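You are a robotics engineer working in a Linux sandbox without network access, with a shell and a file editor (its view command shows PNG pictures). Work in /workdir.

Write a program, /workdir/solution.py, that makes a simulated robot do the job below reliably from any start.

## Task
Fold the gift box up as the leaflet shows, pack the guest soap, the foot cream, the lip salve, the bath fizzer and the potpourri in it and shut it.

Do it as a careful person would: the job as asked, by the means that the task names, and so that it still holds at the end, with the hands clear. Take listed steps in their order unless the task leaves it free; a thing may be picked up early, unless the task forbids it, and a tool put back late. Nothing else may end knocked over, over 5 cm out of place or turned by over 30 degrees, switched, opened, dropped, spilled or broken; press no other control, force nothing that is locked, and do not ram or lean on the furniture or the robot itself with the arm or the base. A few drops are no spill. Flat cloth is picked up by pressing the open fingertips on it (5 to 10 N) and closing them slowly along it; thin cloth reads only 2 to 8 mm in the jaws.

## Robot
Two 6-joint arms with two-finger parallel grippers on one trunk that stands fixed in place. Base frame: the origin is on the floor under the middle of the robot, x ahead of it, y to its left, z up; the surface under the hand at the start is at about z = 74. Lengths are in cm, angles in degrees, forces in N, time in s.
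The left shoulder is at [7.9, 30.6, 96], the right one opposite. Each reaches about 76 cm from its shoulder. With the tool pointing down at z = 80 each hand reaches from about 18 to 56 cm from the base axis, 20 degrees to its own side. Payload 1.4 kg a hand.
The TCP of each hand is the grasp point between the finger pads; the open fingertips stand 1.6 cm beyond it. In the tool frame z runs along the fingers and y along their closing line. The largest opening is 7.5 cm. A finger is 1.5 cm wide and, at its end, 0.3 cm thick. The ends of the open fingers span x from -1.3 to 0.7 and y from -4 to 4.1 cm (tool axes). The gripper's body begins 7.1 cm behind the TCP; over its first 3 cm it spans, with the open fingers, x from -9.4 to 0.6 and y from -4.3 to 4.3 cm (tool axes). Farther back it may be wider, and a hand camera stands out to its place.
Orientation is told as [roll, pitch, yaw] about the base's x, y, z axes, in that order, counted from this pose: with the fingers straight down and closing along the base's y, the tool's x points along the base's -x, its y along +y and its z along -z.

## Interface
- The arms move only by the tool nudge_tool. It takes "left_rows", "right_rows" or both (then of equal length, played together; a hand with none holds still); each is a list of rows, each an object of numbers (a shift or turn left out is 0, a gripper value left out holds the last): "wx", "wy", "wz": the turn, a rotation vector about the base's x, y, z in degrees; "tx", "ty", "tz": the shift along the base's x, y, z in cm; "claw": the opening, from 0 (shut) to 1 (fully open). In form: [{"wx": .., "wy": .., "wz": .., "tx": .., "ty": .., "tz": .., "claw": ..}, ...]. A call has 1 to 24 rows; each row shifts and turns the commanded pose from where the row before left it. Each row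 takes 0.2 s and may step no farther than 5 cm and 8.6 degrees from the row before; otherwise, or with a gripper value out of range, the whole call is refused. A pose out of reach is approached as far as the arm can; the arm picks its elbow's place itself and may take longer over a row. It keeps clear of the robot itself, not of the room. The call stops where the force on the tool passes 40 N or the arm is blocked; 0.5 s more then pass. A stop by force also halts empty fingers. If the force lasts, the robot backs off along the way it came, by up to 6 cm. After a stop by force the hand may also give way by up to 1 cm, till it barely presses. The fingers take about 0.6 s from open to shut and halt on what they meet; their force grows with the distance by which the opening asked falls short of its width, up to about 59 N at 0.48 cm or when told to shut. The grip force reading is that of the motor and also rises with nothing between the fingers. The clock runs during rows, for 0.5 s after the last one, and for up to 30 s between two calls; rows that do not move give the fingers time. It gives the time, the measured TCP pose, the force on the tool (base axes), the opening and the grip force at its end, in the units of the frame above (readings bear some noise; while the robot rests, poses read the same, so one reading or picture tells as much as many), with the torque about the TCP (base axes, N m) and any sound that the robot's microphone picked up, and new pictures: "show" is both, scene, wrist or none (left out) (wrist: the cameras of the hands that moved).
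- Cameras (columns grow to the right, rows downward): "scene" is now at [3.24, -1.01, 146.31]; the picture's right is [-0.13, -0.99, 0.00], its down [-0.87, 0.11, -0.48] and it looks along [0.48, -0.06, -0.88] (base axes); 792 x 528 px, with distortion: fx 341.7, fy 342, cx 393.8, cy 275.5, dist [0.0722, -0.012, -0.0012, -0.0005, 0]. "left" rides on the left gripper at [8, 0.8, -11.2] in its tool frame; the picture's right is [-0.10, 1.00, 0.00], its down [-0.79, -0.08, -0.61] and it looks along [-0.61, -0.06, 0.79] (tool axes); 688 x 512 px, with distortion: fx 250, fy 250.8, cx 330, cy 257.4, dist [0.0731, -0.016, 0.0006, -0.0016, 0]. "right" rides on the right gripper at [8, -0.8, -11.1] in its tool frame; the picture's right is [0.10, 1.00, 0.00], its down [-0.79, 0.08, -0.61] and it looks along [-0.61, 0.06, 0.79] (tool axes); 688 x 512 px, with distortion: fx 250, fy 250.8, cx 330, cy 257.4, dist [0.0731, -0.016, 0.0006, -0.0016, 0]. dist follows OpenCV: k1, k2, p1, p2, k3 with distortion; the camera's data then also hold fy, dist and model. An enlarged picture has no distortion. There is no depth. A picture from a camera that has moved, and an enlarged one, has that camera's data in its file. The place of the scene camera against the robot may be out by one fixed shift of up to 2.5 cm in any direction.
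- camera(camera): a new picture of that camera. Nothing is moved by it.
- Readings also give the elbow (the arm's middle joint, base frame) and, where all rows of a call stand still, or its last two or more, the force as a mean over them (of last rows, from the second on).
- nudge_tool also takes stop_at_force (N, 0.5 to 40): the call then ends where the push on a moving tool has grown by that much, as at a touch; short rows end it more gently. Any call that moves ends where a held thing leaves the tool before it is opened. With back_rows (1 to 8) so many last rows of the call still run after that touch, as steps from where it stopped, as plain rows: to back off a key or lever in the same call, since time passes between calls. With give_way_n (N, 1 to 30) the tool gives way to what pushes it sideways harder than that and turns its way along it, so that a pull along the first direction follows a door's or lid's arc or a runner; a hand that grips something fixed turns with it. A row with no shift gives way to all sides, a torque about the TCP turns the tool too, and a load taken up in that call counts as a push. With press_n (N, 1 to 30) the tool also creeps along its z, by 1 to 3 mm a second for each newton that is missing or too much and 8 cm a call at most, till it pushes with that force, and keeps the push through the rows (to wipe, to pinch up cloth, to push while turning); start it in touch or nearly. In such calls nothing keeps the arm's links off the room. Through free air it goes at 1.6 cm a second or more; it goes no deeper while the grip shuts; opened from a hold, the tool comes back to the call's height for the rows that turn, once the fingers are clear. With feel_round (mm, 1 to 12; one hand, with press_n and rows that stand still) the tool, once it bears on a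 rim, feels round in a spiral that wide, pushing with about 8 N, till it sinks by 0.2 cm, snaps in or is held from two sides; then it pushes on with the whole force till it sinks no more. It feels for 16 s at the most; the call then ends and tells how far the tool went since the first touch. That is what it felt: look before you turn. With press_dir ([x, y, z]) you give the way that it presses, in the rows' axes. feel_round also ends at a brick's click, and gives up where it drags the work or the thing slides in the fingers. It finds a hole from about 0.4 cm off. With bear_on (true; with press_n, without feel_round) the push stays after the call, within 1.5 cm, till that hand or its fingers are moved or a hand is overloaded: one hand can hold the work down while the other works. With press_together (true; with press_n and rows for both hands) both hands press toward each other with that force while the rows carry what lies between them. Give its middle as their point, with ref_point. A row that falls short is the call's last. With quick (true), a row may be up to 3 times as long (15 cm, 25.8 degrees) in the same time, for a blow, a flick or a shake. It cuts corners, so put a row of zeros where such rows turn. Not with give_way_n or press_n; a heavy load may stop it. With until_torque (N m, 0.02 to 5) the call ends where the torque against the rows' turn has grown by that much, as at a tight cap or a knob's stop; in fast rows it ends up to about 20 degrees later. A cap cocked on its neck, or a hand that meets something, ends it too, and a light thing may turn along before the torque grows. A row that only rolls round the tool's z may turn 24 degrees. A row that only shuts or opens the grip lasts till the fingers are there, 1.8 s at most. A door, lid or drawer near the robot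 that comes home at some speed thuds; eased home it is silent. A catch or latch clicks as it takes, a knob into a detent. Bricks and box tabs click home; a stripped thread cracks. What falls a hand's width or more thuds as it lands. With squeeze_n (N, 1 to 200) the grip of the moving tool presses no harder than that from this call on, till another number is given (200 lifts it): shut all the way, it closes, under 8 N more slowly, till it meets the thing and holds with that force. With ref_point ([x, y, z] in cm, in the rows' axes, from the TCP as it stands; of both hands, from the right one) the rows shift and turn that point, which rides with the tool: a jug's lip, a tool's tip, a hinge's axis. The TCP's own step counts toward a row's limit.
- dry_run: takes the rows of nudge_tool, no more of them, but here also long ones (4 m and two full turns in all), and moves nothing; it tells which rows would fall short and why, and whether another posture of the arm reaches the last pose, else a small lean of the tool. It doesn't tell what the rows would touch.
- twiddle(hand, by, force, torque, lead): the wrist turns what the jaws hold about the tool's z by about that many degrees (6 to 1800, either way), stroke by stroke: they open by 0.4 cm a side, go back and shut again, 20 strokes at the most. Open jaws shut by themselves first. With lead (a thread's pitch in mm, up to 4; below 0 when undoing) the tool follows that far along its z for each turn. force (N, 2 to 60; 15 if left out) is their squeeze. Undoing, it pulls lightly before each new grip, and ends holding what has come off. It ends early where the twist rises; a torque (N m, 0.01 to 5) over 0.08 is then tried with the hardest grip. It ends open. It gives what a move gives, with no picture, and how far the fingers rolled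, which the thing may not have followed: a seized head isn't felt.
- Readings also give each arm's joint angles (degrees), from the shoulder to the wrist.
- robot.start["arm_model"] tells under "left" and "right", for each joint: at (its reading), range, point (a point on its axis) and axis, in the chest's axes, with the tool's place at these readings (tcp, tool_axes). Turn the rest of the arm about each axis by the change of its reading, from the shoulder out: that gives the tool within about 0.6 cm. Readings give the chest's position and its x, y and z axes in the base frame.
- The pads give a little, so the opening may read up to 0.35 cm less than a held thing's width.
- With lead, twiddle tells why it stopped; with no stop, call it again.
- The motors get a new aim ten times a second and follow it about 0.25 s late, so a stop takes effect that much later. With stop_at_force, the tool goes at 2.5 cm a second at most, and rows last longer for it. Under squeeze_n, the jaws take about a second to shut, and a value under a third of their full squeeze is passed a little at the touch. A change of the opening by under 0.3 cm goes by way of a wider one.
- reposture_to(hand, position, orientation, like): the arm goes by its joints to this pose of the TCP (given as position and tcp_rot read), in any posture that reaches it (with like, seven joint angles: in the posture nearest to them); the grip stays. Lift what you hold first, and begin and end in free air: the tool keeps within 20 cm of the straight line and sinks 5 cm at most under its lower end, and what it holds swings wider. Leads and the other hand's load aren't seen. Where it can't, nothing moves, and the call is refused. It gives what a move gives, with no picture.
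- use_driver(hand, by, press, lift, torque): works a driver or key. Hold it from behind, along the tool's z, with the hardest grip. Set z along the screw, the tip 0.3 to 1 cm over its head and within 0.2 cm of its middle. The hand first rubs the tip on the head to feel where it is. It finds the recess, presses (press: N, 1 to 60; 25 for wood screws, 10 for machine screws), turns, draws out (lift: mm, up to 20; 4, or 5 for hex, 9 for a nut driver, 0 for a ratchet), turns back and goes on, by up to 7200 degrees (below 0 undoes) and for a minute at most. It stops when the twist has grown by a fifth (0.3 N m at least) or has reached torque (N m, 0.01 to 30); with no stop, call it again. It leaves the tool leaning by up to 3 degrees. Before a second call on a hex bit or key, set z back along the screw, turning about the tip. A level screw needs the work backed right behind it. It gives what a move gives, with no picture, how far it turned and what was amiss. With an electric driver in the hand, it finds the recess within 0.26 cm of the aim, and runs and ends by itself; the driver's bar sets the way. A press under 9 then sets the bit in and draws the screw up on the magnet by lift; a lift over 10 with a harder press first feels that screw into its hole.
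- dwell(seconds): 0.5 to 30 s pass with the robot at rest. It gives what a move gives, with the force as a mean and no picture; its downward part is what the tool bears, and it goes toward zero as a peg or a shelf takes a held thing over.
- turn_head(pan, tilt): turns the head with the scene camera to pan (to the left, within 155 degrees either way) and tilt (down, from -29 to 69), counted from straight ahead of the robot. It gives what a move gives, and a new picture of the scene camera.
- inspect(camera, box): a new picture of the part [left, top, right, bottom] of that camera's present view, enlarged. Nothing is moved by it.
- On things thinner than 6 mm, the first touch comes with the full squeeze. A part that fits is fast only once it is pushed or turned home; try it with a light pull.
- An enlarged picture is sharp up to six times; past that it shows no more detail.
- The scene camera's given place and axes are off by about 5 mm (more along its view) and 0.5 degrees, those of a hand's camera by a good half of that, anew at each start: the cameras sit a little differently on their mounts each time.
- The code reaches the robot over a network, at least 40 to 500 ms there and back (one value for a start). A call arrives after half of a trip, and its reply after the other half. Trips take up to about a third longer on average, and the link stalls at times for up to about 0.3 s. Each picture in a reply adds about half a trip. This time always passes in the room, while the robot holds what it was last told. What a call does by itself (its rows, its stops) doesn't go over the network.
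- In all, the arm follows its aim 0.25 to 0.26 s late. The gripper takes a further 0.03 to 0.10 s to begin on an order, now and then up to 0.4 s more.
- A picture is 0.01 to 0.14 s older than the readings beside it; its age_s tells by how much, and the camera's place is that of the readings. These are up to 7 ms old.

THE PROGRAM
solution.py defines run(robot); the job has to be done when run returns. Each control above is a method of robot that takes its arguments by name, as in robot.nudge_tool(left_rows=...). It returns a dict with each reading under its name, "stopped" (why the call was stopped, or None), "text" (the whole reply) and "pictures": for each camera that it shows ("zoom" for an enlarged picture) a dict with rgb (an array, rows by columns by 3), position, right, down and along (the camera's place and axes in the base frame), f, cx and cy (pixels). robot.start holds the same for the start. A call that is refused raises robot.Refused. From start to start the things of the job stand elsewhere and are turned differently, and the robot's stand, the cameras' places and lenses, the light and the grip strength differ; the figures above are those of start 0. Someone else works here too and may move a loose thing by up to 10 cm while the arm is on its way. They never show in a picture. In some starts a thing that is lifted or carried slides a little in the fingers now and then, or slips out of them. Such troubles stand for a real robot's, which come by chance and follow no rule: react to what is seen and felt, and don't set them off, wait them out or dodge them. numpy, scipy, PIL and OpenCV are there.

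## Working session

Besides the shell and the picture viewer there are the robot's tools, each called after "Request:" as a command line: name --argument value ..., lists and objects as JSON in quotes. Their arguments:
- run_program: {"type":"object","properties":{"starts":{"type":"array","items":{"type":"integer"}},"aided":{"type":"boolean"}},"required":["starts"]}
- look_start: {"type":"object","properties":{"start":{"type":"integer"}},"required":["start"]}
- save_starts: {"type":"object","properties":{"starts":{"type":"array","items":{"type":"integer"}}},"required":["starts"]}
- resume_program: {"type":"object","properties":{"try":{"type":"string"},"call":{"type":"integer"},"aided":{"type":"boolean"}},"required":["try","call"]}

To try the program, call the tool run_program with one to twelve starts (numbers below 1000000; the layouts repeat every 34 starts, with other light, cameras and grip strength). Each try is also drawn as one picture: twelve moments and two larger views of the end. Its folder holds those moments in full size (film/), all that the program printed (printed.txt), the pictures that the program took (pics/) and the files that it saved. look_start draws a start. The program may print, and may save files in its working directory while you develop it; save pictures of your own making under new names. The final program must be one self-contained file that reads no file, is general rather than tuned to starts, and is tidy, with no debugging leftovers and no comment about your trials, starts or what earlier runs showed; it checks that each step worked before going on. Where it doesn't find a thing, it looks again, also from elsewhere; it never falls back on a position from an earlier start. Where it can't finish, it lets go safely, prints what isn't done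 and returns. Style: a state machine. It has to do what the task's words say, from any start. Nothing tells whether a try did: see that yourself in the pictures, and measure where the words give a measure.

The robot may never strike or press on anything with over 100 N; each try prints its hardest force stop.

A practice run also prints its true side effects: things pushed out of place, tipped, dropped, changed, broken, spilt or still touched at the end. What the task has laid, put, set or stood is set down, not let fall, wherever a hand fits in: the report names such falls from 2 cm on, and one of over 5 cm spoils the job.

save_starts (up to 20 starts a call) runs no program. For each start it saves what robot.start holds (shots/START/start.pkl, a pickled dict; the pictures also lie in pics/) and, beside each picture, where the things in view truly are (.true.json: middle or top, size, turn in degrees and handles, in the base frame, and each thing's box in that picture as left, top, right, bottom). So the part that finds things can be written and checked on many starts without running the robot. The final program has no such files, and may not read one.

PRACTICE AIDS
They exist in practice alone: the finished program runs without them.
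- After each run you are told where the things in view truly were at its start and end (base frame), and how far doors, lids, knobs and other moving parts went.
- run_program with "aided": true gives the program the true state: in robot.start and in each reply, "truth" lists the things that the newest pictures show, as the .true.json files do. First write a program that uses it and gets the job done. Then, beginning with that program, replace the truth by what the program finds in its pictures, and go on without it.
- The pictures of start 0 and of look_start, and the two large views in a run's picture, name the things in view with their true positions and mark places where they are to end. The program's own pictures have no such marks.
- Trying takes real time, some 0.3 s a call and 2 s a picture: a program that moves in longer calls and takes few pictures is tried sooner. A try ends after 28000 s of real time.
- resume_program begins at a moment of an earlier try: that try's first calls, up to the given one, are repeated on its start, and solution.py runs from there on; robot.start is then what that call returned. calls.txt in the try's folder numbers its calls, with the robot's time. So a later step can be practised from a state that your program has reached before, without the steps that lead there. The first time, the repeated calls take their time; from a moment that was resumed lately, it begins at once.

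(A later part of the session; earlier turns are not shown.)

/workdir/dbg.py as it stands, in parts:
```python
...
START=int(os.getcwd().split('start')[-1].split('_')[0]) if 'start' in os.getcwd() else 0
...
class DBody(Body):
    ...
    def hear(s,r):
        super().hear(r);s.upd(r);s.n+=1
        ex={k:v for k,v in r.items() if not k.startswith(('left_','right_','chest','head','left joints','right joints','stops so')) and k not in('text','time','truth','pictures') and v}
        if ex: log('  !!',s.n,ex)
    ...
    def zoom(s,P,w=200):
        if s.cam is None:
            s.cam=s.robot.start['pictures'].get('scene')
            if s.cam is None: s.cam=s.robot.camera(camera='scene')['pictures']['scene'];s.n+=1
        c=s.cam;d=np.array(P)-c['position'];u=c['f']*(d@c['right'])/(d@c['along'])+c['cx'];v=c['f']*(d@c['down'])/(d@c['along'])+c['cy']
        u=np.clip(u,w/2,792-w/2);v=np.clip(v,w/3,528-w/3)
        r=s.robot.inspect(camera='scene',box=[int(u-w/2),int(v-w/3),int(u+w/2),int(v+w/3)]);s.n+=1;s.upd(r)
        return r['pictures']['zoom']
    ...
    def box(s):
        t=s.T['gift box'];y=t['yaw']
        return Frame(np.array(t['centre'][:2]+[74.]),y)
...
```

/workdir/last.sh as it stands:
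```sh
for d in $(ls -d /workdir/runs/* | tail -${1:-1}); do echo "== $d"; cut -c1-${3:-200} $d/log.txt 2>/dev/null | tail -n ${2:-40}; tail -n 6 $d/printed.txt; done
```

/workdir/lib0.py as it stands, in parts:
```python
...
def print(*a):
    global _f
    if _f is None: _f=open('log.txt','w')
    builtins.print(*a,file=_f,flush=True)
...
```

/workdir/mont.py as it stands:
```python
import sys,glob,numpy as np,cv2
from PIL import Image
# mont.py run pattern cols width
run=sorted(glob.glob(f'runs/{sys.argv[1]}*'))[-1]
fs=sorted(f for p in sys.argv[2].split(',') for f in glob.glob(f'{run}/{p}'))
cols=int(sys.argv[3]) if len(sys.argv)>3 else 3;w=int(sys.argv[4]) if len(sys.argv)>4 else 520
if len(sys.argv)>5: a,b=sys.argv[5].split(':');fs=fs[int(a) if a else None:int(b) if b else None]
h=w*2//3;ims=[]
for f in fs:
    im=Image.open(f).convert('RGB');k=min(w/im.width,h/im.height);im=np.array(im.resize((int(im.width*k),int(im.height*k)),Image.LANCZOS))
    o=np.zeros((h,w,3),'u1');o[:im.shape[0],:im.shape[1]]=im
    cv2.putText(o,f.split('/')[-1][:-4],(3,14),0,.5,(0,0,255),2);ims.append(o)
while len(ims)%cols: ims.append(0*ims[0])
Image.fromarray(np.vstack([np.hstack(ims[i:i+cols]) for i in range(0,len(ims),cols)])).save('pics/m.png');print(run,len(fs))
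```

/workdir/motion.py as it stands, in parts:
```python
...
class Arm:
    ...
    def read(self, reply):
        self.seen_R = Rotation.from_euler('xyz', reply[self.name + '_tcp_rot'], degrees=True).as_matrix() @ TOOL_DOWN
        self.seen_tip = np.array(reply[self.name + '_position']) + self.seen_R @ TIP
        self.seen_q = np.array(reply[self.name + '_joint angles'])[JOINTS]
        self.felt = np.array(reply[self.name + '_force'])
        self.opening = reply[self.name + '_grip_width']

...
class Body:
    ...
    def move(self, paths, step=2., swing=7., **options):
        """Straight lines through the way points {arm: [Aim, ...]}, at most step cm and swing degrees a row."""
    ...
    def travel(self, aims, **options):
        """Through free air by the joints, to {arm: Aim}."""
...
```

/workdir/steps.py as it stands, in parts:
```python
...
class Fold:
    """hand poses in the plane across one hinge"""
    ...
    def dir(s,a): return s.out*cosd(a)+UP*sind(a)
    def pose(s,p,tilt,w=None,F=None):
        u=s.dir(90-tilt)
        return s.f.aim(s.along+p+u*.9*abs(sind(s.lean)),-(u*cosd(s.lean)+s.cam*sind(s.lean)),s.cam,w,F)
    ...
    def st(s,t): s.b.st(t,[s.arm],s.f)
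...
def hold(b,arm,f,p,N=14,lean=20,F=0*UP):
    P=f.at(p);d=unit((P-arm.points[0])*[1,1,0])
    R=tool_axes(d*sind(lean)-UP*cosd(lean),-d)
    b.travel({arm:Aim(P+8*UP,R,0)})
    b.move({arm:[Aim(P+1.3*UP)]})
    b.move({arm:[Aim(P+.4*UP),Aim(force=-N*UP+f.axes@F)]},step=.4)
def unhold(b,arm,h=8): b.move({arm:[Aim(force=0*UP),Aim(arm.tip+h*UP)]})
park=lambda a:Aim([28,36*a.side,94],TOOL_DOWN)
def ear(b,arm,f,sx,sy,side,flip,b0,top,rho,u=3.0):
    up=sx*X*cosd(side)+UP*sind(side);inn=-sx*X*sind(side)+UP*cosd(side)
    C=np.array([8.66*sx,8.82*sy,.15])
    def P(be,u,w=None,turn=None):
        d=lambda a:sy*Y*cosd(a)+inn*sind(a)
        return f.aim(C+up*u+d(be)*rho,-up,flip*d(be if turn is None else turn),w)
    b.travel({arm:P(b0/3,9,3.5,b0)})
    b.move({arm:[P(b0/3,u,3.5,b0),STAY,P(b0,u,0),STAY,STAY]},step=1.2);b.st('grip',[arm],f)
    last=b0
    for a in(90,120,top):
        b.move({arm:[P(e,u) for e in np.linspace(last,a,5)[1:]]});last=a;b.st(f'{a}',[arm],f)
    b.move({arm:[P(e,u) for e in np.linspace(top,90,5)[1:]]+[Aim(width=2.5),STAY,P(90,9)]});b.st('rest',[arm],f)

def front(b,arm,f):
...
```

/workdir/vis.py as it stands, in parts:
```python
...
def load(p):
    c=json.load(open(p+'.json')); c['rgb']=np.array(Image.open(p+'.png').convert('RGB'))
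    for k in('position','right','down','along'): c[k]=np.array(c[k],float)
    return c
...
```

View /workdir/start0/pics/000_scene.png

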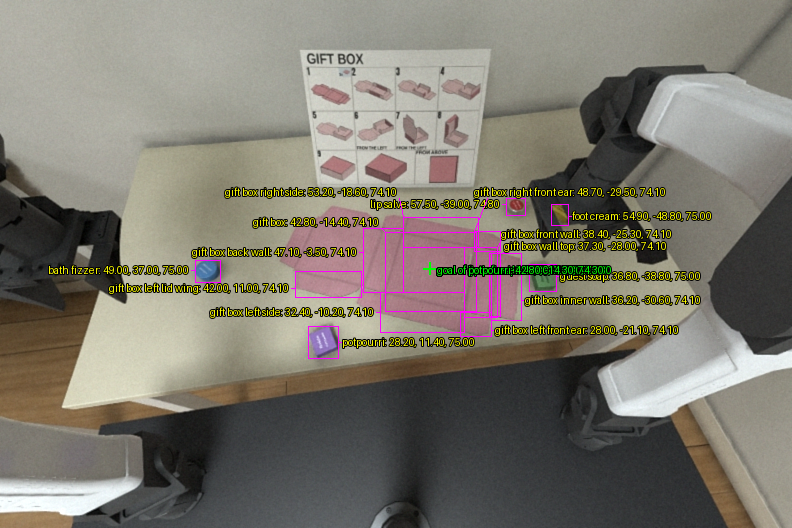

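```bash
cd /workdir; cat runs/029_start35/log.txt | cut -c1-220; ls runs/029_start35 runs/029_start35/pics; python3 -c "
import json
d=json.load(open('shots/1/pics/000_scene.true.json'))
for t in d['things']: print(t)
"
```

```text
[7] grip l:[9.1 12.8 2.7] e[-0.3 0.2 -0.3] r[1 -1 1] F[3 -1 0] w0.20 g52 box[35.8, 2.3, 74.2]2 Rs=74 Lfe=-1 Rw=1
[8] 90 l:[5. 8.6 4.2] e[-0.8 -0.2 0.2] r[0 1 0] F[9 -7 -1] w0.20 g52 box[35.8, 2.3, 74.3]2 t1 Rs=74 Lfe=-1 Lbe=-1 Rbe=88 fw=1 top=1 bw=-1
[9] 120 l:[5.6 6.4 4.1] e[-0.7 -0.6 0.2] r[-1 2 0] F[-4 0 -1] w0.23 g52 box[35.8, 2.3, 74.3]2 t1 Ls=69 Rs=74 Lfe=-1 Rbe=118 fw=1 top=1 bw=-1
[10] 170 l:[7.3 4.5 4. ] e[-1.5 -0.6 0.8] r[-4 2 -5] F[6 -1 1] w0.25 g52 box[35.3, 2.3, 74.6]4 t3 Ls=69 Rs=72 Lfe=-1 Rbe=157 fw=2 top=1 bw=-2
[11] rest l:[8. 8.4 9.7] e[0.5 -0.5 -0.1] r[-1 -3 0] F[-5 2 -4] w2.50 g0 MISS[22 61 45 86 84 23] box[35.4, 2.3, 74.2]4 Ls=69 Rs=72 Lfe=-1 Rbe=83 top=1
[13] grip l:[-7.7 10.8 4.1] e[0.5 -0.1 0.6] r[-1 -1 1] F[-2 2 1] w0.20 g52 box[35.4, 2.2, 74.3]4 t1 Ls=73 Lfe=-1 Lbe=36 top=1 Lw=1
[14] 90 l:[-6.3 7.6 4.4] e[0.8 -1.2 0.6] r[-3 -2 2] F[-3 1 0] w0.20 g52 box[35.3, 2.2, 74.3]4 t1 Ls=73 Lfe=-1 Lbe=89 Rbe=83 top=1 bw=-1
[15] 120 l:[-6.9 5.7 4.1] e[0.5 -1.8 0.4] r[-4 -1 2] F[-2 4 1] w0.20 g52 box[35.4, 2.2, 74.3]4 t1 Ls=72 Lfe=-1 Lbe=119 Rbe=83 top=1
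[16] 170 l:[-8.8 4.2 3.5] e[0.4 -2. 0.3] r[-5 -2 4] F[3 -3 3] w0.20 g52 box[35.9, 2.3, 74.3]2 t1 Ls=70 Lfe=-1 Lbe=163 Rbe=83 fw=1 top=1 bw=-2
[17] rest l:[-9.1 9.2 9.6] e[-0.2 0.3 0.1] r[1 1 1] F[1 0 -3] w2.50 g0 box[35.7, 2.3, 74.2]3 Ls=68 Lfe=-1 Lbe=78 top=1 Lw=1
[25] grip r:[9.5 -12.4 3.8] e[0.1 0.2 0.7] r[1 -1 -1] F[1 0 3] w0.20 g52 box[35.7, 2.3, 74.2]3 Lbe=78 Rbe=83 top=1 Lw=1
[26] 90 r:[6.9 -7.8 4.8] e[1.1 1. 0.8] r[2 -3 0] F[-10 -3 2] w0.20 g52 box[36.8, 2.5, 74.2]7 t1 Rs=78 Rfe=93 Lbe=78 Rbe=83 top=1 bw=-2 lid=2
[27] 120 r:[7.4 -5.8 4.8] e[1.1 1.2 0.9] r[2 -3 0] F[4 4 1] w0.20 g52 box[36.7, 2.5, 74.2]6 Rs=78 Rfe=122 Lbe=78 Rbe=83 top=1 bw=-2 lid=2 Lw=1
[28] 170 r:[9.3 -4.2 4.4] e[0.5 1. 1.1] r[3 -2 3] F[11 4 1] w0.20 g52 box[36.3, 2.3, 74.2]4 Rs=77 Rfe=166 Lbe=78 Rbe=83 Lw=1 Rw=1
[29] rest r:[7.8 -8.6 9.6] e[0.4 0.2 -0.2] r[3 -7 -1] F[1 1 -2] w2.50 g0 MISS[28 65 36 86 83 25] box[36.9, 2.4, 74.2]7 Rs=72 Rfe=88 Lbe=78 Rbe=83 top=1 bw=-1 Lw=1
[31] grip r:[-7.8 -11. 4.6] e[0.4 -0.1 1.2] r[0 0 0] F[-5 -3 8] w0.20 g52 box[36.9, 2.7, 74.2]7 Ls=74 Lfe=35 Lbe=78 Rbe=82 top=1
[32] 90 r:[-6.3 -7.9 5.1] e[0.9 1. 1.3] r[2 -2 -1] F[-3 -3 5] w0.20 g52 box[36.9, 2.7, 74.2]7 Ls=73 Lfe=89 Lbe=78 Rbe=82 top=1
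[33] 120 r:[-6.7 -6. 4.9] e[0.8 1.6 1.2] r[4 -2 -1] F[-3 -1 4] w0.20 g52 box[36.9, 2.7, 74.2]7 Ls=72 Lfe=119 Lbe=78 Rbe=82 top=1 bw=-1 Lw=1
[34] 170 r:[-8.8 -4.2 4.1] e[0.3 2. 1. ] r[5 -1 -1] F[-1 2 5] w0.20 g52 box[37.2, 2.6, 74.1]8 Ls=72 Lfe=166 Lbe=78 Rbe=82 top=1 Lw=1
[35] rest r:[-8.9 -8.9 9.9] e[0.1 -0. 0.4] r[0 0 0] F[-2 -3 -3] w2.50 g0 box[37.2, 2.6, 74.2]8 Ls=70 Lfe=87 Lbe=78 Rbe=82 Lw=1 Rw=1
[37] ears done box[37.2, 2.6, 74.2]8 Lfe=87 Lbe=78 Rbe=82 Lw=1 Rw=1
[43] touch r:[-0.4 -15.7 0.4] e[0.2 -0.4 -0.1] r[0 -1 -1] F[-4 -8 1] w7.50 g1 box[37.7, 2.2, 74.1]8 Ls=70 Lfe=87 Rfe=87 Lbe=78 Rbe=82 top=1
[44] rocked r:[0.4 -15.2 3.6] e[0.3 -1.1 0.4] r[-2 -1 -1] F[3 -7 -2] w7.50 g2 box[37.7, 2.2, 74.1]8 Ls=70 Lfe=87 Rfe=87 Lbe=78 Rbe=82 fw=8 top=9 in=8
[45] 50 r:[0.3 -13.2 8.6] e[0.3 0.2 0.7] r[1 -1 0] F[0 -4 -3] w4.05 g1 box[37.7, 2.2, 74.1]8 Ls=70 Lfe=87 Rfe=87 Lbe=78 Rbe=82 fw=40 top=15 in=11
[46] 88 r:[0.2 -6.9 10.5] e[0.1 0.5 0.5] r[1 -1 0] F[-5 -5 -1] w3.02 g1 box[37.7, 2.2, 74.1]8 Ls=70 Rs=72 Lfe=87 Lbe=78 Rbe=82 fw=84 top=11 in=7
[47] grip r:[-0.3 -9.5 8.1] e[-0.3 -0.2 0.5] r[-1 0 0] F[-6 -2 -1] w0.20 g52 box[37.8, 2.2, 74.1]8 Ls=70 Lfe=87 Rfe=88 Lbe=78 Rbe=82 fw=84 top=7 in=4
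[48] knee r:[-0.5 -13.4 4.1] e[-0.5 0.3 1.2] r[0 0 0] F[-8 -3 3] w0.20 g52 box[37.8, 2.2, 74.1]9 Ls=70 Lfe=87 Rfe=88 Lbe=78 Rbe=82 fw=22 top=16 in=83
[50] rest r:[-0.1 -11.5 11.8] e[-0.1 -0.1 0.2] r[-1 0 0] F[0 -1 -3] w2.50 g0 box[37.8, 2.2, 74.1]9 Ls=70 Rs=72 Lfe=87 Lbe=78 Rbe=82 fw=44 top=6 in=42
[51] a r:[0. -11.2 7.4] e[0. 0.1 0.6] r[0 -1 -1] F[-8 -4 1] w4.50 g0 box[37.8, 2.2, 74.1]9 Ls=70 Lfe=87 Rfe=88 Lbe=78 Rbe=82 fw=75 top=7 in=50
[52] b r:[-0. -8.5 6.5] e[-0. -0.1 0.6] r[0 0 -1] F[-6 -5 3] w4.50 g0 box[37.8, 2.2, 74.1]9 Ls=72 Lfe=106 Rfe=104 Lbe=78 Rbe=82 fw=94 top=9 in=56
[53] c r:[0. -8.3 6.3] e[0. -0.5 1.6] r[0 0 -1] F[0 -3 10] w4.50 g0 box[37.8, 2.2, 74.1]9 Ls=72 Lfe=108 Rfe=107 Lbe=78 Rbe=82 fw=95 top=11 in=58
[54] d r:[-0. -7.9 6.2] e[-0. -0.1 3. ] r[1 0 -1] F[-6 -6 16] w3.75 g0 box[37.8, 2.2, 74.1]9 Ls=74 Lfe=110 Rfe=109 Lbe=78 Rbe=82 fw=95 top=12 in=62
[56] e r:[-0. -7.2 6.1] e[-0. 1.2 3.8] r[4 0 0] F[-4 -2 17] w2.30 g0 box[37.8, 2.2, 74.1]9 Ls=75 Lfe=111 Rfe=110 Lbe=78 Rbe=82 fw=95 top=12 in=65
[57] f r:[0.2 -6.3 6. ] e[0.2 2.6 4.3] r[6 -1 0] F[1 4 19] w0.00 g39 box[37.8, 2.2, 74.1]9 Ls=76 Lfe=112 Rfe=111 Lbe=78 Rbe=82 fw=95 top=11 in=69
[58] g r:[0.1 -9.1 12.1] e[0.1 -0.3 0.3] r[0 0 0] F[-2 -1 -3] w4.00 g0 box[37.8, 2.2, 74.1]9 Ls=70 Rs=72 Lfe=84 Lbe=78 Rbe=82 fw=54 top=6 in=42
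[61] end box[37.8, 2.2, 74.1]9 Lbe=78 Rbe=82 top=6 in=42 Lw=1 Rw=1
runs/029_start35:
calls.txt
film
film.png
log.txt
pics
printed.txt
solution.py

runs/029_start35/pics:
046_zoom.json
046_zoom.png
047_scene.json
047_scene.png
048_zoom.json
048_zoom.png
109_zoom.json
109_zoom.png
116_zoom.json
116_zoom.png
123_zoom.json
123_zoom.png
{'name': 'gift box', 'centre': [37.3, 1.4, 74.1], 'size': [17.3, 18.3, 0.3], 'yaw': 5.0, 'tilt': 0, 'foot_top_z': [74.0, 74.3], 'box': [364, 207, 447, 280]}
{'name': 'guest soap', 'centre': [28.0, -28.6, 75.0], 'size': [5.8, 4.0, 2.0], 'yaw': 35.0, 'tilt': 0, 'foot_top_z': [74.0, 76.0], 'box': [525, 280, 560, 313]}
{'name': 'gift box inside', 'top': [37.3, 1.6, 74.3], 'size': [14.6, 14.6], 'yaw': 5.0}
{'name': 'foot cream', 'centre': [46.4, -26.6, 75.0], 'size': [7.8, 3.0, 2.0], 'yaw': -51.0, 'tilt': 0, 'foot_top_z': [74.0, 76.0], 'box': [513, 205, 551, 235]}
{'name': 'lip salve', 'centre': [44.1, -41.9, 74.8], 'size': [4.2, 4.2, 1.7], 'yaw': 8.0, 'tilt': 0, 'foot_top_z': [74.0, 75.7], 'box': [589, 226, 613, 246]}
{'name': 'bath fizzer', 'centre': [41.1, 45.9, 75.0], 'size': [4.8, 4.8, 2.0], 'yaw': -169.0, 'tilt': 0, 'foot_top_z': [74.0, 76.0], 'box': [207, 190, 232, 212]}
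{'name': 'potpourri', 'centre': [58.6, 37.3, 75.0], 'size': [5.0, 4.5, 2.0], 'yaw': 101.0, 'tilt': 0, 'foot_top_z': [74.0, 76.0], 'box': [263, 136, 287, 157]}
{'name': 'gift box lid flap', 'centre': [34.3, 35.0, 74.1], 'handles': [[34.2, 36.4, 74.1]], 'moves': 'turns', 'axis': [1.0, 0.09, 0.0], 'pivot': [34.5, 32.9, 74.1], 'now': 0.0, 'shut_open': [90.0, 0.0], 'box': [243, 206, 275, 266]}
{'name': 'gift box lid', 'centre': [35.3, 24.3, 74.1], 'moves': 'turns', 'axis': [1.0, 0.09, 0.0], 'pivot': [36.0, 15.6, 74.1], 'now': 0.0, 'shut_open': [90.0, 0.0], 'box': [261, 204, 348, 272]}
{'name': 'gift box right lid wing', 'centre': [45.4, 25.5, 74.1], 'handles': [[46.8, 26.8, 74.1]], 'moves': 'turns', 'axis': [0.09, -1.0, 0.0], 'pivot': [43.4, 25.0, 74.1], 'now': 0.0, 'shut_open': [90.0, 0.0], 'box': [278, 189, 345, 208]}
{'name': 'gift box left lid wing', 'centre': [25.1, 23.7, 74.1], 'handles': [[23.5, 24.8, 74.1]], 'moves': 'turns', 'axis': [-0.09, 1.0, 0.0], 'pivot': [27.1, 23.6, 74.1], 'now': 0.0, 'shut_open': [90.0, 0.0], 'box': [265, 268, 338, 289]}
{'name': 'gift box inner wall', 'centre': [38.8, -15.9, 74.1], 'handles': [[38.9, -17.7, 74.1]], 'moves': 'turns', 'axis': [-1.0, -0.09, 0.0], 'pivot': [38.6, -13.4, 74.1], 'now': 0.0, 'shut_open': [90.0, 0.0], 'box': [470, 213, 496, 279]}
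{'name': 'gift box back wall', 'centre': [36.2, 13.1, 74.1], 'moves': 'turns', 'axis': [1.0, 0.09, 0.0], 'pivot': [36.5, 10.6, 74.1], 'now': -0.0, 'shut_open': [90.0, 0.0], 'box': [340, 206, 370, 275]}
{'name': 'gift box left front ear', 'centre': [27.1, -11.2, 74.1], 'handles': [[28.4, -13.4, 74.1]], 'moves': 'turns', 'axis': [-1.0, -0.09, 0.0], 'pivot': [26.8, -8.3, 74.1], 'now': -0.0, 'shut_open': [90.0, 0.0], 'box': [446, 280, 473, 301]}
{'name': 'gift box wall top', 'centre': [38.5, -13.1, 74.1], 'moves': 'turns', 'axis': [-1.0, -0.09, 0.0], 'pivot': [38.5, -12.8, 74.1], 'now': -0.0, 'shut_open': [90.0, 0.0], 'box': [468, 213, 473, 279]}
{'name': 'gift box right back ear', 'centre': [47.4, 14.1, 74.1], 'handles': [[46.8, 16.2, 74.1]], 'moves': 'turns', 'axis': [1.0, 0.09, 0.0], 'pivot': [47.7, 11.2, 74.1], 'now': 0.0, 'shut_open': [90.0, 0.0], 'box': [347, 189, 372, 207]}
```

```bash
cd /workdir; cat >> steps.py <<'E'

def push_over(b,arm,f,out,cam,along,rest=70,N=14,r=3.4,lean=15):
    n=Fold(b,arm,f,out,cam,along,lean);H=8.66*out+.15*UP
    def at(a,F): return n.pose(H+n.dir(a)*r+n.dir(a-90)*.15+.3*out,0,0,F*n.dir(a+90))
    b.travel({arm:n.pose(H+4*out+8*UP,0,0)})
    b.move({arm:[n.pose(H+4*out+r*UP,0),at(90,2),at(110,4),at(130,6)]},step=1);n.st('130')
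    b.move({arm:[at(145,8),STAY]},step=1);n.st('145')
    b.move({arm:[at(160,11),STAY]},step=1);n.st('160')
    b.move({arm:[at(165,N),STAY]},step=1);n.st('165');b.zoom(f.at(0,0,2),200)
    b.move({arm:[at(150,4),at(120,2),at(90,0),n.pose(H+2*out+r*UP,0),n.pose(H+2*out+9*UP,0)]},step=1.5);n.st('rest')
E
cat > solution.py <<'E'
import sys; sys.path.insert(0,'/workdir')
from steps import *
def run(robot):
    b=DBody(robot);v=START//34;L,R=b.left,b.right
    try:
        b.zoom([36,5,75],300)
        f=b.box()
        hold(b,L,f,[2,6,.3],N=15,lean=40,F=-2*X)
        push_over(b,R,f,-X,-Y,-4*Y,N=16)
        b.travel({R:park(R)});unhold(b,L);b.travel({L:park(L)});b.zoom([36,5,75],300);f=b.box()
        hold(b,R,f,[-2,-6,.3],N=15,lean=40,F=2*X)
        push_over(b,L,f,X,Y,4*Y,N=16)
        b.travel({L:park(L)});unhold(b,R);b.travel({R:park(R)});b.zoom([36,5,75],300);b.st('end')
    except Trouble as e: b.st('TROUBLE')
E
```

```text
(no output)
```

Request:
resume_program --try "027_start35" --call 33 --aided true

```text
start 35: the program ran to its end; ended at 138 s after 30 calls; force stops 0; side effects: none; picture: runs/030_start35/film.png
truly, at the start (base frame, cm): gift box middle [37.3, 1.4, 74.1], turned 5.0 degrees; guest soap middle [28.0, -28.6, 75.0], turned 35.0 degrees; gift box inside top [37.3, 1.6, 74.3], turned 5.0 degrees; foot cream middle [46.4, -26.6, 75.0], turned -51.0 degrees; lip salve middle [44.1, -41.9, 74.8], turned 8.0 degrees; bath fizzer middle [41.1, 45.9, 75.0], turned -169.0 degrees; potpourri middle [58.6, 37.3, 75.0], turned 101.0 degrees; gift box lid flap middle [34.3, 35.0, 74.1], turned to 0.0 degrees (shut 90.0, open 0.0); gift box lid middle [35.3, 24.3, 74.1], turned to 0.0 degrees (shut 90.0, open 0.0);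 gift box right lid wing middle [45.4, 25.5, 74.1], turned to 0.0 degrees (shut 90.0, open 0.0); gift box left lid wing middle [25.1, 23.7, 74.1], turned to 0.0 degrees (shut 90.0, open 0.0); gift box inner wall middle [38.8, -15.9, 74.1], turned to 0.0 degrees (shut 90.0, open 0.0); gift box back wall middle [36.2, 13.1, 74.1], turned to -0.0 degrees (shut 90.0, open 0.0); gift box left front ear middle [27.1, -11.2, 74.1], turned to -0.0 degrees (shut 90.0, open 0.0); gift box right back ear middle [47.4, 14.1, 74.1], turned to 0.0 degrees (shut 90.0, open 0.0); gift box wall top middle [38.5, -13.1, 74.1], turned to -0.0 degrees (shut 90.0, open 0.0)
truly, at the end (base frame, cm): gift box middle [36.6, 2.1, 74.1], turned 2.0 degrees; guest soap middle [28.0, -28.6, 75.0], turned 35.0 degrees; gift box inside top [36.6, 2.2, 74.3], turned 2.0 degrees; foot cream middle [46.4, -26.6, 75.0], turned -51.0 degrees; lip salve middle [44.1, -41.9, 74.8], turned 8.0 degrees; bath fizzer middle [41.1, 45.9, 75.0], turned -169.0 degrees; potpourri middle [58.6, 37.3, 75.0], turned 101.0 degrees; gift box lid flap middle [35.2, 35.7, 74.2], turned to 0.0 degrees (shut 90.0, open 0.0); gift box left lid wing middle [25.5, 24.9, 74.2], turned to 1.3 degrees (shut 90.0, open 0.0); gift box lid middle [35.7, 25.0, 74.2], turned to -0.0 degrees (shut 90.0, open 0.0); gift box left back ear middle [26.1, 13.1, 76.6], turned to -24.6 degrees (shut 90.0, open 0.0); gift box right lid wing middle [45.8, 25.7, 74.2], turned to 1.3 degrees (shut 90.0, open 0.0); gift box inner wall middle [37.3, -15.4, 74.2], turned to -0.0 degrees (shut 90.0, open 0.0); gift box back wall middle [36.1, 13.8, 74.2], turned to 0.0 degrees (shut 90.0, open 0.0); gift box left front ear middle [27.0, -9.8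, 76.6], turned to -24.6 degrees (shut 90.0, open 0.0); gift box wall top middle [37.2, -12.5, 74.2], turned to 0.0 degrees (shut 90.0, open 0.0)
truly, parts that move: gift box lid flap turns from 90 (shut) to 0 (open) degrees: 0 at the start, 0 to 0 on the way, 0 at the end; gift box lid turns from 90 (shut) to 0 (open) degrees: 0 at the start, -0.1 to 0.1 on the way, -0 at the end; gift box right lid wing turns from 90 (shut) to 0 (open) degrees: 0 at the start, 0 to 1.3 on the way, 1.3 at the end; gift box left lid wing turns from 90 (shut) to 0 (open) degrees: 0 at the start, 0 to 1.3 on the way, 1.3 at the end; gift box inner wall turns from 90 (shut) to 0 (open) degrees: 0 at the start, 0 to 0 on the way, -0 at the end; gift box back wall turns from 90 (shut) to 0 (open) degrees: -0 at the start, -0.2 to 0.2 on the way, 0 at the end; gift box left front ear turns from 90 (shut) to 0 (open) degrees: -0 at the start, -36.4 to -0 on the way, -24.6 at the end; gift box right back ear turns from 90 (shut) to 0 (open) degrees: 0 at the start, -22.6 to 0 on the way, -8.9 at the end
```

```bash
cd /workdir; sh last.sh 1 30 220; python3 mont.py 030 'pics/*zoom.png' 3 480 -4:
```

```text
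== /workdir/runs/030_start35
[7] 130 r:[-5.9 -3.9 3.5] e[0.9 0.1 0.5] r[0 -2 0] F[-7 -3 3] w0.00 g40 box[36.4, 1.9, 74.1]2 Ls=131 Rs=71 Lfe=-1 Lbe=-1
[8] 145 r:[-5.6 -4. 3.2] e[0.7 -0. 0.7] r[1 -2 -1] F[-8 -3 7] w0.00 g40 box[36.4, 1.9, 74.1]2 Ls=137 Rs=71 Lfe=-5 Lbe=-5
[9] 160 r:[-5.4 -4. 2.8] e[0.4 0. 1.1] r[0 -1 0] F[-7 -4 16] w0.00 g40 box[36.4, 1.9, 74.1]2 Ls=143 Rs=71 Lfe=-16 Lbe=-16
[10] 165 r:[-5.2 -4. 2.4] e[0.5 -0. 1. ] r[0 -1 -1] F[-6 -1 19] w0.00 g40 box[36.4, 1.9, 74.1]2 Ls=148 Rs=71 Lfe=-32 Lbe=-32
[12] rest r:[-10.6 -4.1 9.7] e[0.1 -0.1 0.3] r[0 0 -1] F[0 -1 -3] w0.00 g40 box[36.4, 1.9, 74.1]2 Ls=85 Rs=71 Lfe=-25 Lbe=-25
[21] 130 l:[6.3 4.4 2.9] e[-0.6 0.4 -0.2] r[0 0 1] F[10 -4 0] w0.00 g35 box[36.6, 2.0, 74.1]2 Ls=85 Rs=135 Lfe=-25 Rfe=-1 Rbe=-1
[22] 145 l:[6.1 4.3 2.7] e[-0.1 0.3 0.3] r[1 -1 1] F[8 -1 5] w0.00 g35 box[36.6, 2.0, 74.1]2 Ls=85 Rs=137 Lfe=-25 Rfe=-4 Rbe=-4
[23] 160 l:[5.9 4.4 2.4] e[0.1 0.4 0.7] r[1 -2 1] F[7 -2 14] w0.00 g35 box[36.6, 2.0, 74.1]2 Ls=85 Rs=141 Lfe=-25 Rfe=-12 Rbe=-12
[24] 165 l:[5.5 4.5 2. ] e[-0.2 0.5 0.5] r[1 -1 1] F[6 0 17] w0.00 g35 box[36.6, 2.0, 74.1]2 Ls=85 Rs=144 Lfe=-25 Rfe=-21 Rbe=-21
[26] rest l:[10.3 4.3 9.2] e[-0.4 0.3 -0.1] r[1 0 1] F[0 -1 -3] w0.00 g36 box[36.6, 2.0, 74.1]2 Ls=85 Rs=83 Lfe=-25 Rfe=-9 Rbe=-9
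[30] end box[36.6, 2.1, 74.1]2 Lfe=-25 Lbe=-25 Lw=1 Rw=1
runs/030_start35 4
```

View /workdir/pics/m.png

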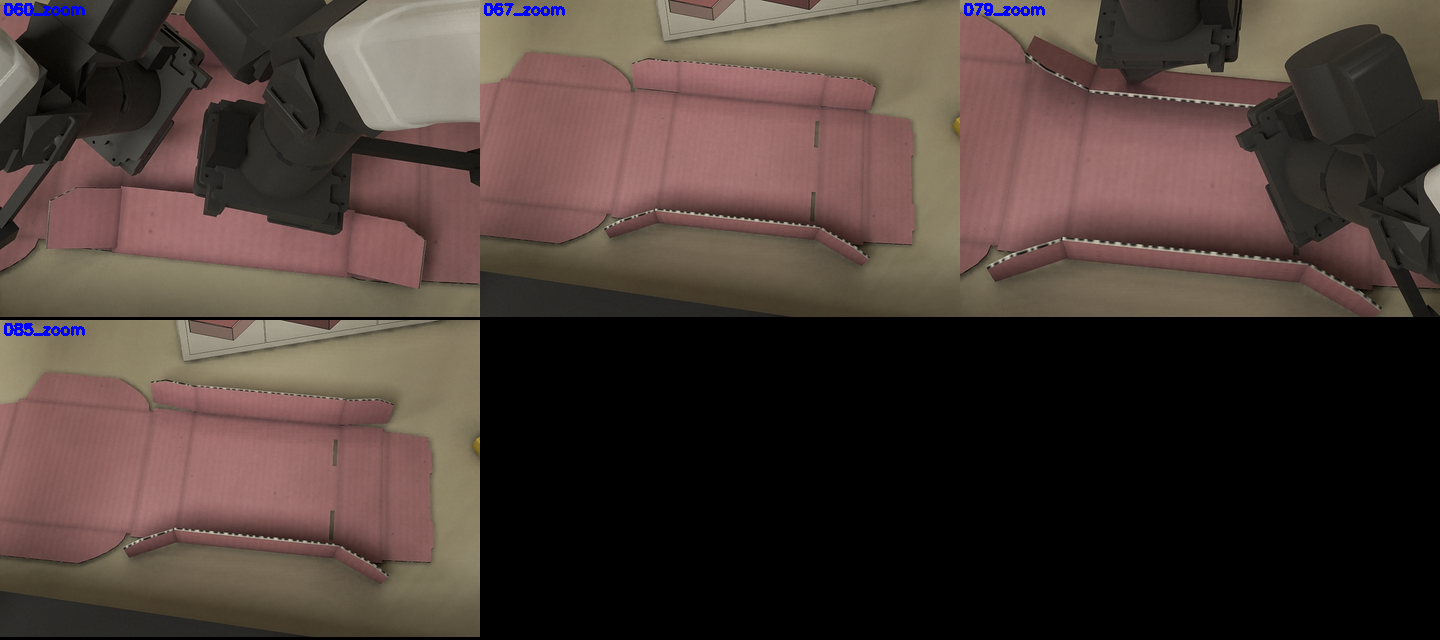

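```bash
cd /workdir
cat > solution.py <<'E'
import sys; sys.path.insert(0,'/workdir')
from steps import *
def run(robot):
    b=DBody(robot);v=START//34;L,R=b.left,b.right
    try:
        b.zoom([36,5,75],300)
        f=b.box()
        hold(b,L,f,[2,6,.3],N=15,lean=40,F=-2*X)
        arm=R;out=-X;r=3.4
        n=Fold(b,arm,f,out,-Y,-4*Y,15);H=8.66*out+.15*UP
        def at(a,F): return n.pose(H+n.dir(a)*r+n.dir(a-90)*.15+.3*out,0,0,F*n.dir(a+90))
        b.travel({arm:n.pose(H+4*out+8*UP,0,0)})
        b.move({arm:[n.pose(H+4*out+r*UP,0)]})
        for a,F,t in((125,5,0),(125,5,0),(125,5,10),(134,6,0),(134,6,0),(134,6,10),(150,9,0),(150,9,10)):
            b.move({arm:[at(90,2),at(110,4),at(a,F),STAY]},step=1);n.st(f'{a} {t}')
            if t: b.hear(robot.dwell(seconds=t));n.st('dwelt')
            b.move({arm:[at(120,2),at(90,0),n.pose(H+3*out+r*UP,0)]},step=1.5);n.st('rest')
        b.hear(robot.dwell(seconds=10));n.st('later')
    except Trouble as e: b.st('TROUBLE')
E
```

```text
(no output)
```

Request:
resume_program --try "027_start35" --call 33 --aided true

```text
start 35: the program ran to its end; ended at 167 s after 27 calls; force stops 0; side effects: gift is still touched; picture: runs/031_start35/film.png
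truly, at the start (base frame, cm): gift box middle [37.3, 1.4, 74.1], turned 5.0 degrees; guest soap middle [28.0, -28.6, 75.0], turned 35.0 degrees; gift box inside top [37.3, 1.6, 74.3], turned 5.0 degrees; foot cream middle [46.4, -26.6, 75.0], turned -51.0 degrees; lip salve middle [44.1, -41.9, 74.8], turned 8.0 degrees; bath fizzer middle [41.1, 45.9, 75.0], turned -169.0 degrees; potpourri middle [58.6, 37.3, 75.0], turned 101.0 degrees; gift box lid flap middle [34.3, 35.0, 74.1], turned to 0.0 degrees (shut 90.0, open 0.0); gift box lid middle [35.3, 24.3, 74.1], turned to 0.0 degrees (shut 90.0, open 0.0); gift box right lid wing middle [45.4, 25.5, 74.1], turned to 0.0 degrees (shut 90.0, open 0.0); gift box left lid wing middle [25.1, 23.7, 74.1], turned to 0.0 degrees (shut 90.0, open 0.0); gift box inner wall middle [38.8, -15.9, 74.1], turned to 0.0 degrees (shut 90.0, open 0.0); gift box back wall middle [36.2, 13.1, 74.1], turned to -0.0 degrees (shut 90.0, open 0.0); gift box left front ear middle [27.1, -11.2, 74.1], turned to -0.0 degrees (shut 90.0, open 0.0); gift box right back ear middle [47.4, 14.1, 74.1], turned to 0.0 degrees (shut 90.0, open 0.0); gift box wall top middle [38.5, -13.1, 74.1], turned to -0.0 degrees (shut 90.0, open 0.0)
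truly, at the end (base frame, cm): gift box middle [36.4, 1.9, 74.1], turned 2.0 degrees; guest soap middle [28.0, -28.6, 75.0], turned 35.0 degrees; gift box inside top [36.4, 2.1, 74.3], turned 2.0 degrees; foot cream middle [46.4, -26.6, 75.0], turned -51.0 degrees; bath fizzer middle [41.1, 45.9, 75.0], turned -169.0 degrees; potpourri middle [58.6, 37.3, 75.0], turned 101.0 degrees; gift box back wall middle [36.0, 13.7, 74.1], turned to 0.2 degrees (shut 90.0, open 0.0); gift box left side middle [27.5, 1.6, 76.7], turned to 84.3 degrees (shut 90.0, open 0.0); gift box left front ear middle [28.0, -10.1, 76.7], turned to -0.6 degrees (shut 90.0, open 0.0); gift box right back ear middle [45.5, 14.0, 76.5], turned to -0.8 degrees (shut 90.0, open 0.0); gift box left back ear middle [27.0, 13.3, 76.7], turned to -0.6 degrees (shut 90.0, open 0.0); gift box right side middle [45.9, 2.3, 76.6], turned to 71.4 degrees (shut 90.0, open 0.0); gift box front wall middle [36.9, -9.8, 74.2], turned to -0.0 degrees (shut 90.0, open 0.0); gift box lid middle [35.5, 24.9, 74.2], turned to -0.2 degrees (shut 90.0, open 0.0); gift box wall top middle [37.0, -12.7, 74.2], turned to -0.0 degrees (shut 90.0, open 0.0); gift box inner wall middle [37.1, -15.5, 74.2], turned to -0.0 degrees (shut 90.0, open 0.0)
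truly, parts that move: gift box lid flap turns from 90 (shut) to 0 (open) degrees: 0 at the start, 0 to 0 on the way, 0 at the end; gift box lid turns from 90 (shut) to 0 (open) degrees: 0 at the start, -0.2 to 0.1 on the way, -0.2 at the end; gift box right lid wing turns from 90 (shut) to 0 (open) degrees: 0 at the start, 0 to 1.3 on the way, 1.3 at the end; gift box left lid wing turns from 90 (shut) to 0 (open) degrees: 0 at the start, 0 to 1.3 on the way, 1.3 at the end; gift box inner wall turns from 90 (shut) to 0 (open) degrees: 0 at the start, 0 to 0 on the way, -0 at the end; gift box back wall turns from 90 (shut) to 0 (open) degrees: -0 at the start, -0.2 to 0.2 on the way, 0.2 at the end; gift box left front ear turns from 90 (shut) to 0 (open) degrees: -0 at the start, -14.5 to -0 on the way, -0.6 at the end; gift box right back ear turns from 90 (shut) to 0 (open) degrees: 0 at the start, -0.9 to 0 on the way, -0.8 at the end
```

```bash
cd /workdir; sh last.sh 1 30 220 | sed 's/r:.*F\[/F[/; s/w0.*\]2//'
```

```text
== /workdir/runs/031_start35
[8] 125 0 F[-6 -3 2]  Ls=127 Rs=71 Lfe=-1 Lbe=-1
[9] rest F[3 3 -1]  Ls=70 Rs=71 Lfe=-1 Lbe=-1
[10] 125 0 F[-7 -2 3]  Ls=124 Rs=71 Lfe=-1 Lbe=-1
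[11] rest F[4 4 -2]  Ls=70 Rs=71 Lfe=-1 Lbe=-1
[12] 125 10 F[-6 -3 3]  Ls=124 Rs=71 Lfe=-1 Lbe=-1
[13] dwelt F[-6 -3 3]  Ls=124 Rs=71 Lfe=-1 Lbe=-1
[14] rest F[5 3 0]  Ls=70 Rs=71 Lfe=-1 Lbe=-1
[15] 134 0 F[-6 -3 4]  Ls=135 Rs=71 Lfe=-1 Lbe=-1
[16] rest F[5 3 -2]  Ls=74 Rs=71 Lfe=-1 Lbe=-1
[17] 134 0 F[-2 0 4]  Ls=135 Rs=71 Lfe=-1 Lbe=-1
[18] rest F[3 5 -1]  Ls=76 Rs=71 Lfe=-1 Lbe=-1
[19] 134 10 F[-6 -2 4]  Ls=135 Rs=71 Lfe=-1 Lbe=-1
[20] dwelt F[-5 -3 3]  Ls=135 Rs=71 Lfe=-1 Lbe=-1
[21] rest F[3 4 -2]  Ls=80 Rs=71 Lfe=-1 Lbe=-1
[22] 150 0 F[-8 -1 8]  Ls=139 Rs=71 Lfe=-8 Lbe=-8
[23] rest F[3 3 -2]  Ls=81 Rs=71
[24] 150 10 F[-9 -4 11]  Ls=140 Rs=71 Lfe=-10 Lbe=-10
[25] dwelt F[-7 -1 9]  Ls=142 Rs=71 Lfe=-14 Lbe=-14
[26] rest F[3 3 -1]  Ls=84 Rs=71
[27] later F[2 2 -1]  Ls=84 Rs=71
```

```bash
cd /workdir
python3 - <<'E'
s=open('steps.py').read()
i=s.index("    b.move({arm:[at(145,8),STAY]}");j=s.index("    b.move({arm:[at(150,4)")
s=s[:i]+"    b.move({arm:[at(150,N),STAY]},step=1);b.hear(b.robot.dwell(seconds=8));n.st('150')\n"+s[j:]
s=s.replace("""    last=b0
    for a in(90,120,top):
        b.move({arm:[P(e,u) for e in np.linspace(last,a,5)[1:]]});last=a;b.st(f'{a}',[arm],f)
""","""    b.move({arm:[P(e,u) for e in np.linspace(b0,top,12)[1:]]});b.hear(b.robot.dwell(seconds=3));b.st('top',[arm],f)
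""")
open('steps.py','w').write(s)
E
cat > solution.py <<'E'
import sys; sys.path.insert(0,'/workdir')
from steps import *
def run(robot):
    b=DBody(robot);v=START//34;L,R=b.left,b.right
    try:
        b.zoom([36,5,75],300)
        f=b.box()
        hold(b,L,f,[2,6,.3],N=15,lean=40,F=-2*X)
        push_over(b,R,f,-X,-Y,-4*Y,N=11)
        unhold(b,L);b.travel({L:park(L)});b.zoom([36,5,75],300);f=b.box()
        hold(b,R,f,[-2,-6,.3],N=15,lean=40,F=2*X)
        push_over(b,L,f,X,Y,4*Y,N=12)
        b.move({R:[Aim(force=-14*UP)]})
        f=b.box()
        ear(b,L,f,1,1,85,1,0,150,3.7)
        f=b.box()
        ear(b,L,f,-1,1,85,-1,20,155,2.8)
        b.travel({L:park(L)});unhold(b,R);b.travel({R:park(R)})
        f=b.box()
        hold(b,L,f,[0,5,.3],N=15,lean=40)
        ear(b,R,f,1,-1,85,1,0,140,3.7)
        f=b.box()
        ear(b,R,f,-1,-1,85,-1,20,140,2.8)
        b.travel({R:park(R)});b.zoom([36,5,75],300);b.st('ears done')
        f=b.box()
        b.move({L:[Aim(force=-15*UP-2*Y)]})
        front(b,R,f)
        unhold(b,L,12);b.travel({a:park(a) for a in b.arms});b.zoom(f.at(0,0,2),200);b.st('end')
    except Trouble as e: b.st('TROUBLE')
E
```

```text
(no output)
```

Request:
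resume_program --try "027_start35" --call 33 --aided true

```text
start 35: the program ran to its end; ended at 275 s after 72 calls; force stops 0; side effects: none; picture: runs/032_start35/film.png
truly, at the start (base frame, cm): gift box middle [37.3, 1.4, 74.1], turned 5.0 degrees; guest soap middle [28.0, -28.6, 75.0], turned 35.0 degrees; gift box inside top [37.3, 1.6, 74.3], turned 5.0 degrees; foot cream middle [46.4, -26.6, 75.0], turned -51.0 degrees; lip salve middle [44.1, -41.9, 74.8], turned 8.0 degrees; bath fizzer middle [41.1, 45.9, 75.0], turned -169.0 degrees; potpourri middle [58.6, 37.3, 75.0], turned 101.0 degrees; gift box lid flap middle [34.3, 35.0, 74.1], turned to 0.0 degrees (shut 90.0, open 0.0); gift box lid middle [35.3, 24.3, 74.1], turned to 0.0 degrees (shut 90.0, open 0.0); gift box right lid wing middle [45.4, 25.5, 74.1], turned to 0.0 degrees (shut 90.0, open 0.0); gift box left lid wing middle [25.1, 23.7, 74.1], turned to 0.0 degrees (shut 90.0, open 0.0); gift box inner wall middle [38.8, -15.9, 74.1], turned to 0.0 degrees (shut 90.0, open 0.0); gift box back wall middle [36.2, 13.1, 74.1], turned to -0.0 degrees (shut 90.0, open 0.0); gift box left front ear middle [27.1, -11.2, 74.1], turned to -0.0 degrees (shut 90.0, open 0.0); gift box right back ear middle [47.4, 14.1, 74.1], turned to 0.0 degrees (shut 90.0, open 0.0); gift box wall top middle [38.5, -13.1, 74.1], turned to -0.0 degrees (shut 90.0, open 0.0)
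truly, at the end (base frame, cm): gift box middle [37.9, 1.6, 74.1], turned 3.0 degrees; guest soap middle [28.0, -28.6, 75.0], turned 35.0 degrees; gift box inside top [37.9, 1.8, 74.3], turned 3.0 degrees; foot cream middle [46.4, -26.6, 75.0], turned -51.0 degrees; lip salve middle [44.1, -41.9, 74.8], turned 8.0 degrees; bath fizzer middle [41.1, 45.9, 75.0], turned -169.0 degrees; potpourri middle [58.6, 37.3, 75.0], turned 101.0 degrees; gift box lid flap middle [36.4, 35.2, 74.2], turned to 0.0 degrees (shut 90.0, open 0.0); gift box left lid wing middle [26.7, 24.4, 74.2], turned to 1.1 degrees (shut 90.0, open 0.0); gift box lid middle [36.9, 24.5, 74.2], turned to -0.0 degrees (shut 90.0, open 0.0); gift box right lid wing middle [47.1, 25.3, 74.2], turned to 1.1 degrees (shut 90.0, open 0.0); gift box left back ear middle [31.3, 10.4, 77.1], turned to 84.6 degrees (shut 90.0, open 0.0); gift box inner wall middle [38.4, -10.2, 81.0], turned to 58.1 degrees (shut 90.0, open 0.0); gift box wall top middle [38.4, -11.0, 78.4], turned to 4.7 degrees (shut 90.0, open 0.0); gift box back wall middle [37.4, 13.3, 74.2], turned to 0.0 degrees (shut 90.0, open 0.0); gift box left front ear middle [32.2, -7.9, 77.1], turned to 81.1 degrees (shut 90.0, open 0.0)
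truly, parts that move: gift box lid flap turns from 90 (shut) to 0 (open) degrees: 0 at the start, 0 to 0 on the way, 0 at the end; gift box lid turns from 90 (shut) to 0 (open) degrees: 0 at the start, -0.2 to 0.1 on the way, -0 at the end; gift box right lid wing turns from 90 (shut) to 0 (open) degrees: 0 at the start, 0 to 1.3 on the way, 1.1 at the end; gift box left lid wing turns from 90 (shut) to 0 (open) degrees: 0 at the start, 0 to 1.3 on the way, 1.1 at the end; gift box inner wall turns from 90 (shut) to 0 (open) degrees: 0 at the start, 0 to 109.5 on the way, 58.1 at the end; gift box back wall turns from 90 (shut) to 0 (open) degrees: -0 at the start, -0.7 to 0.5 on the way, 0 at the end; gift box left front ear turns from 90 (shut) to 0 (open) degrees: -0 at the start, -18.9 to 134.9 on the way, 81.1 at the end; gift box right back ear turns from 90 (shut) to 0 (open) degrees: 0 at the start, -13.8 to 148.2 on the way, 84.8 at the end
```

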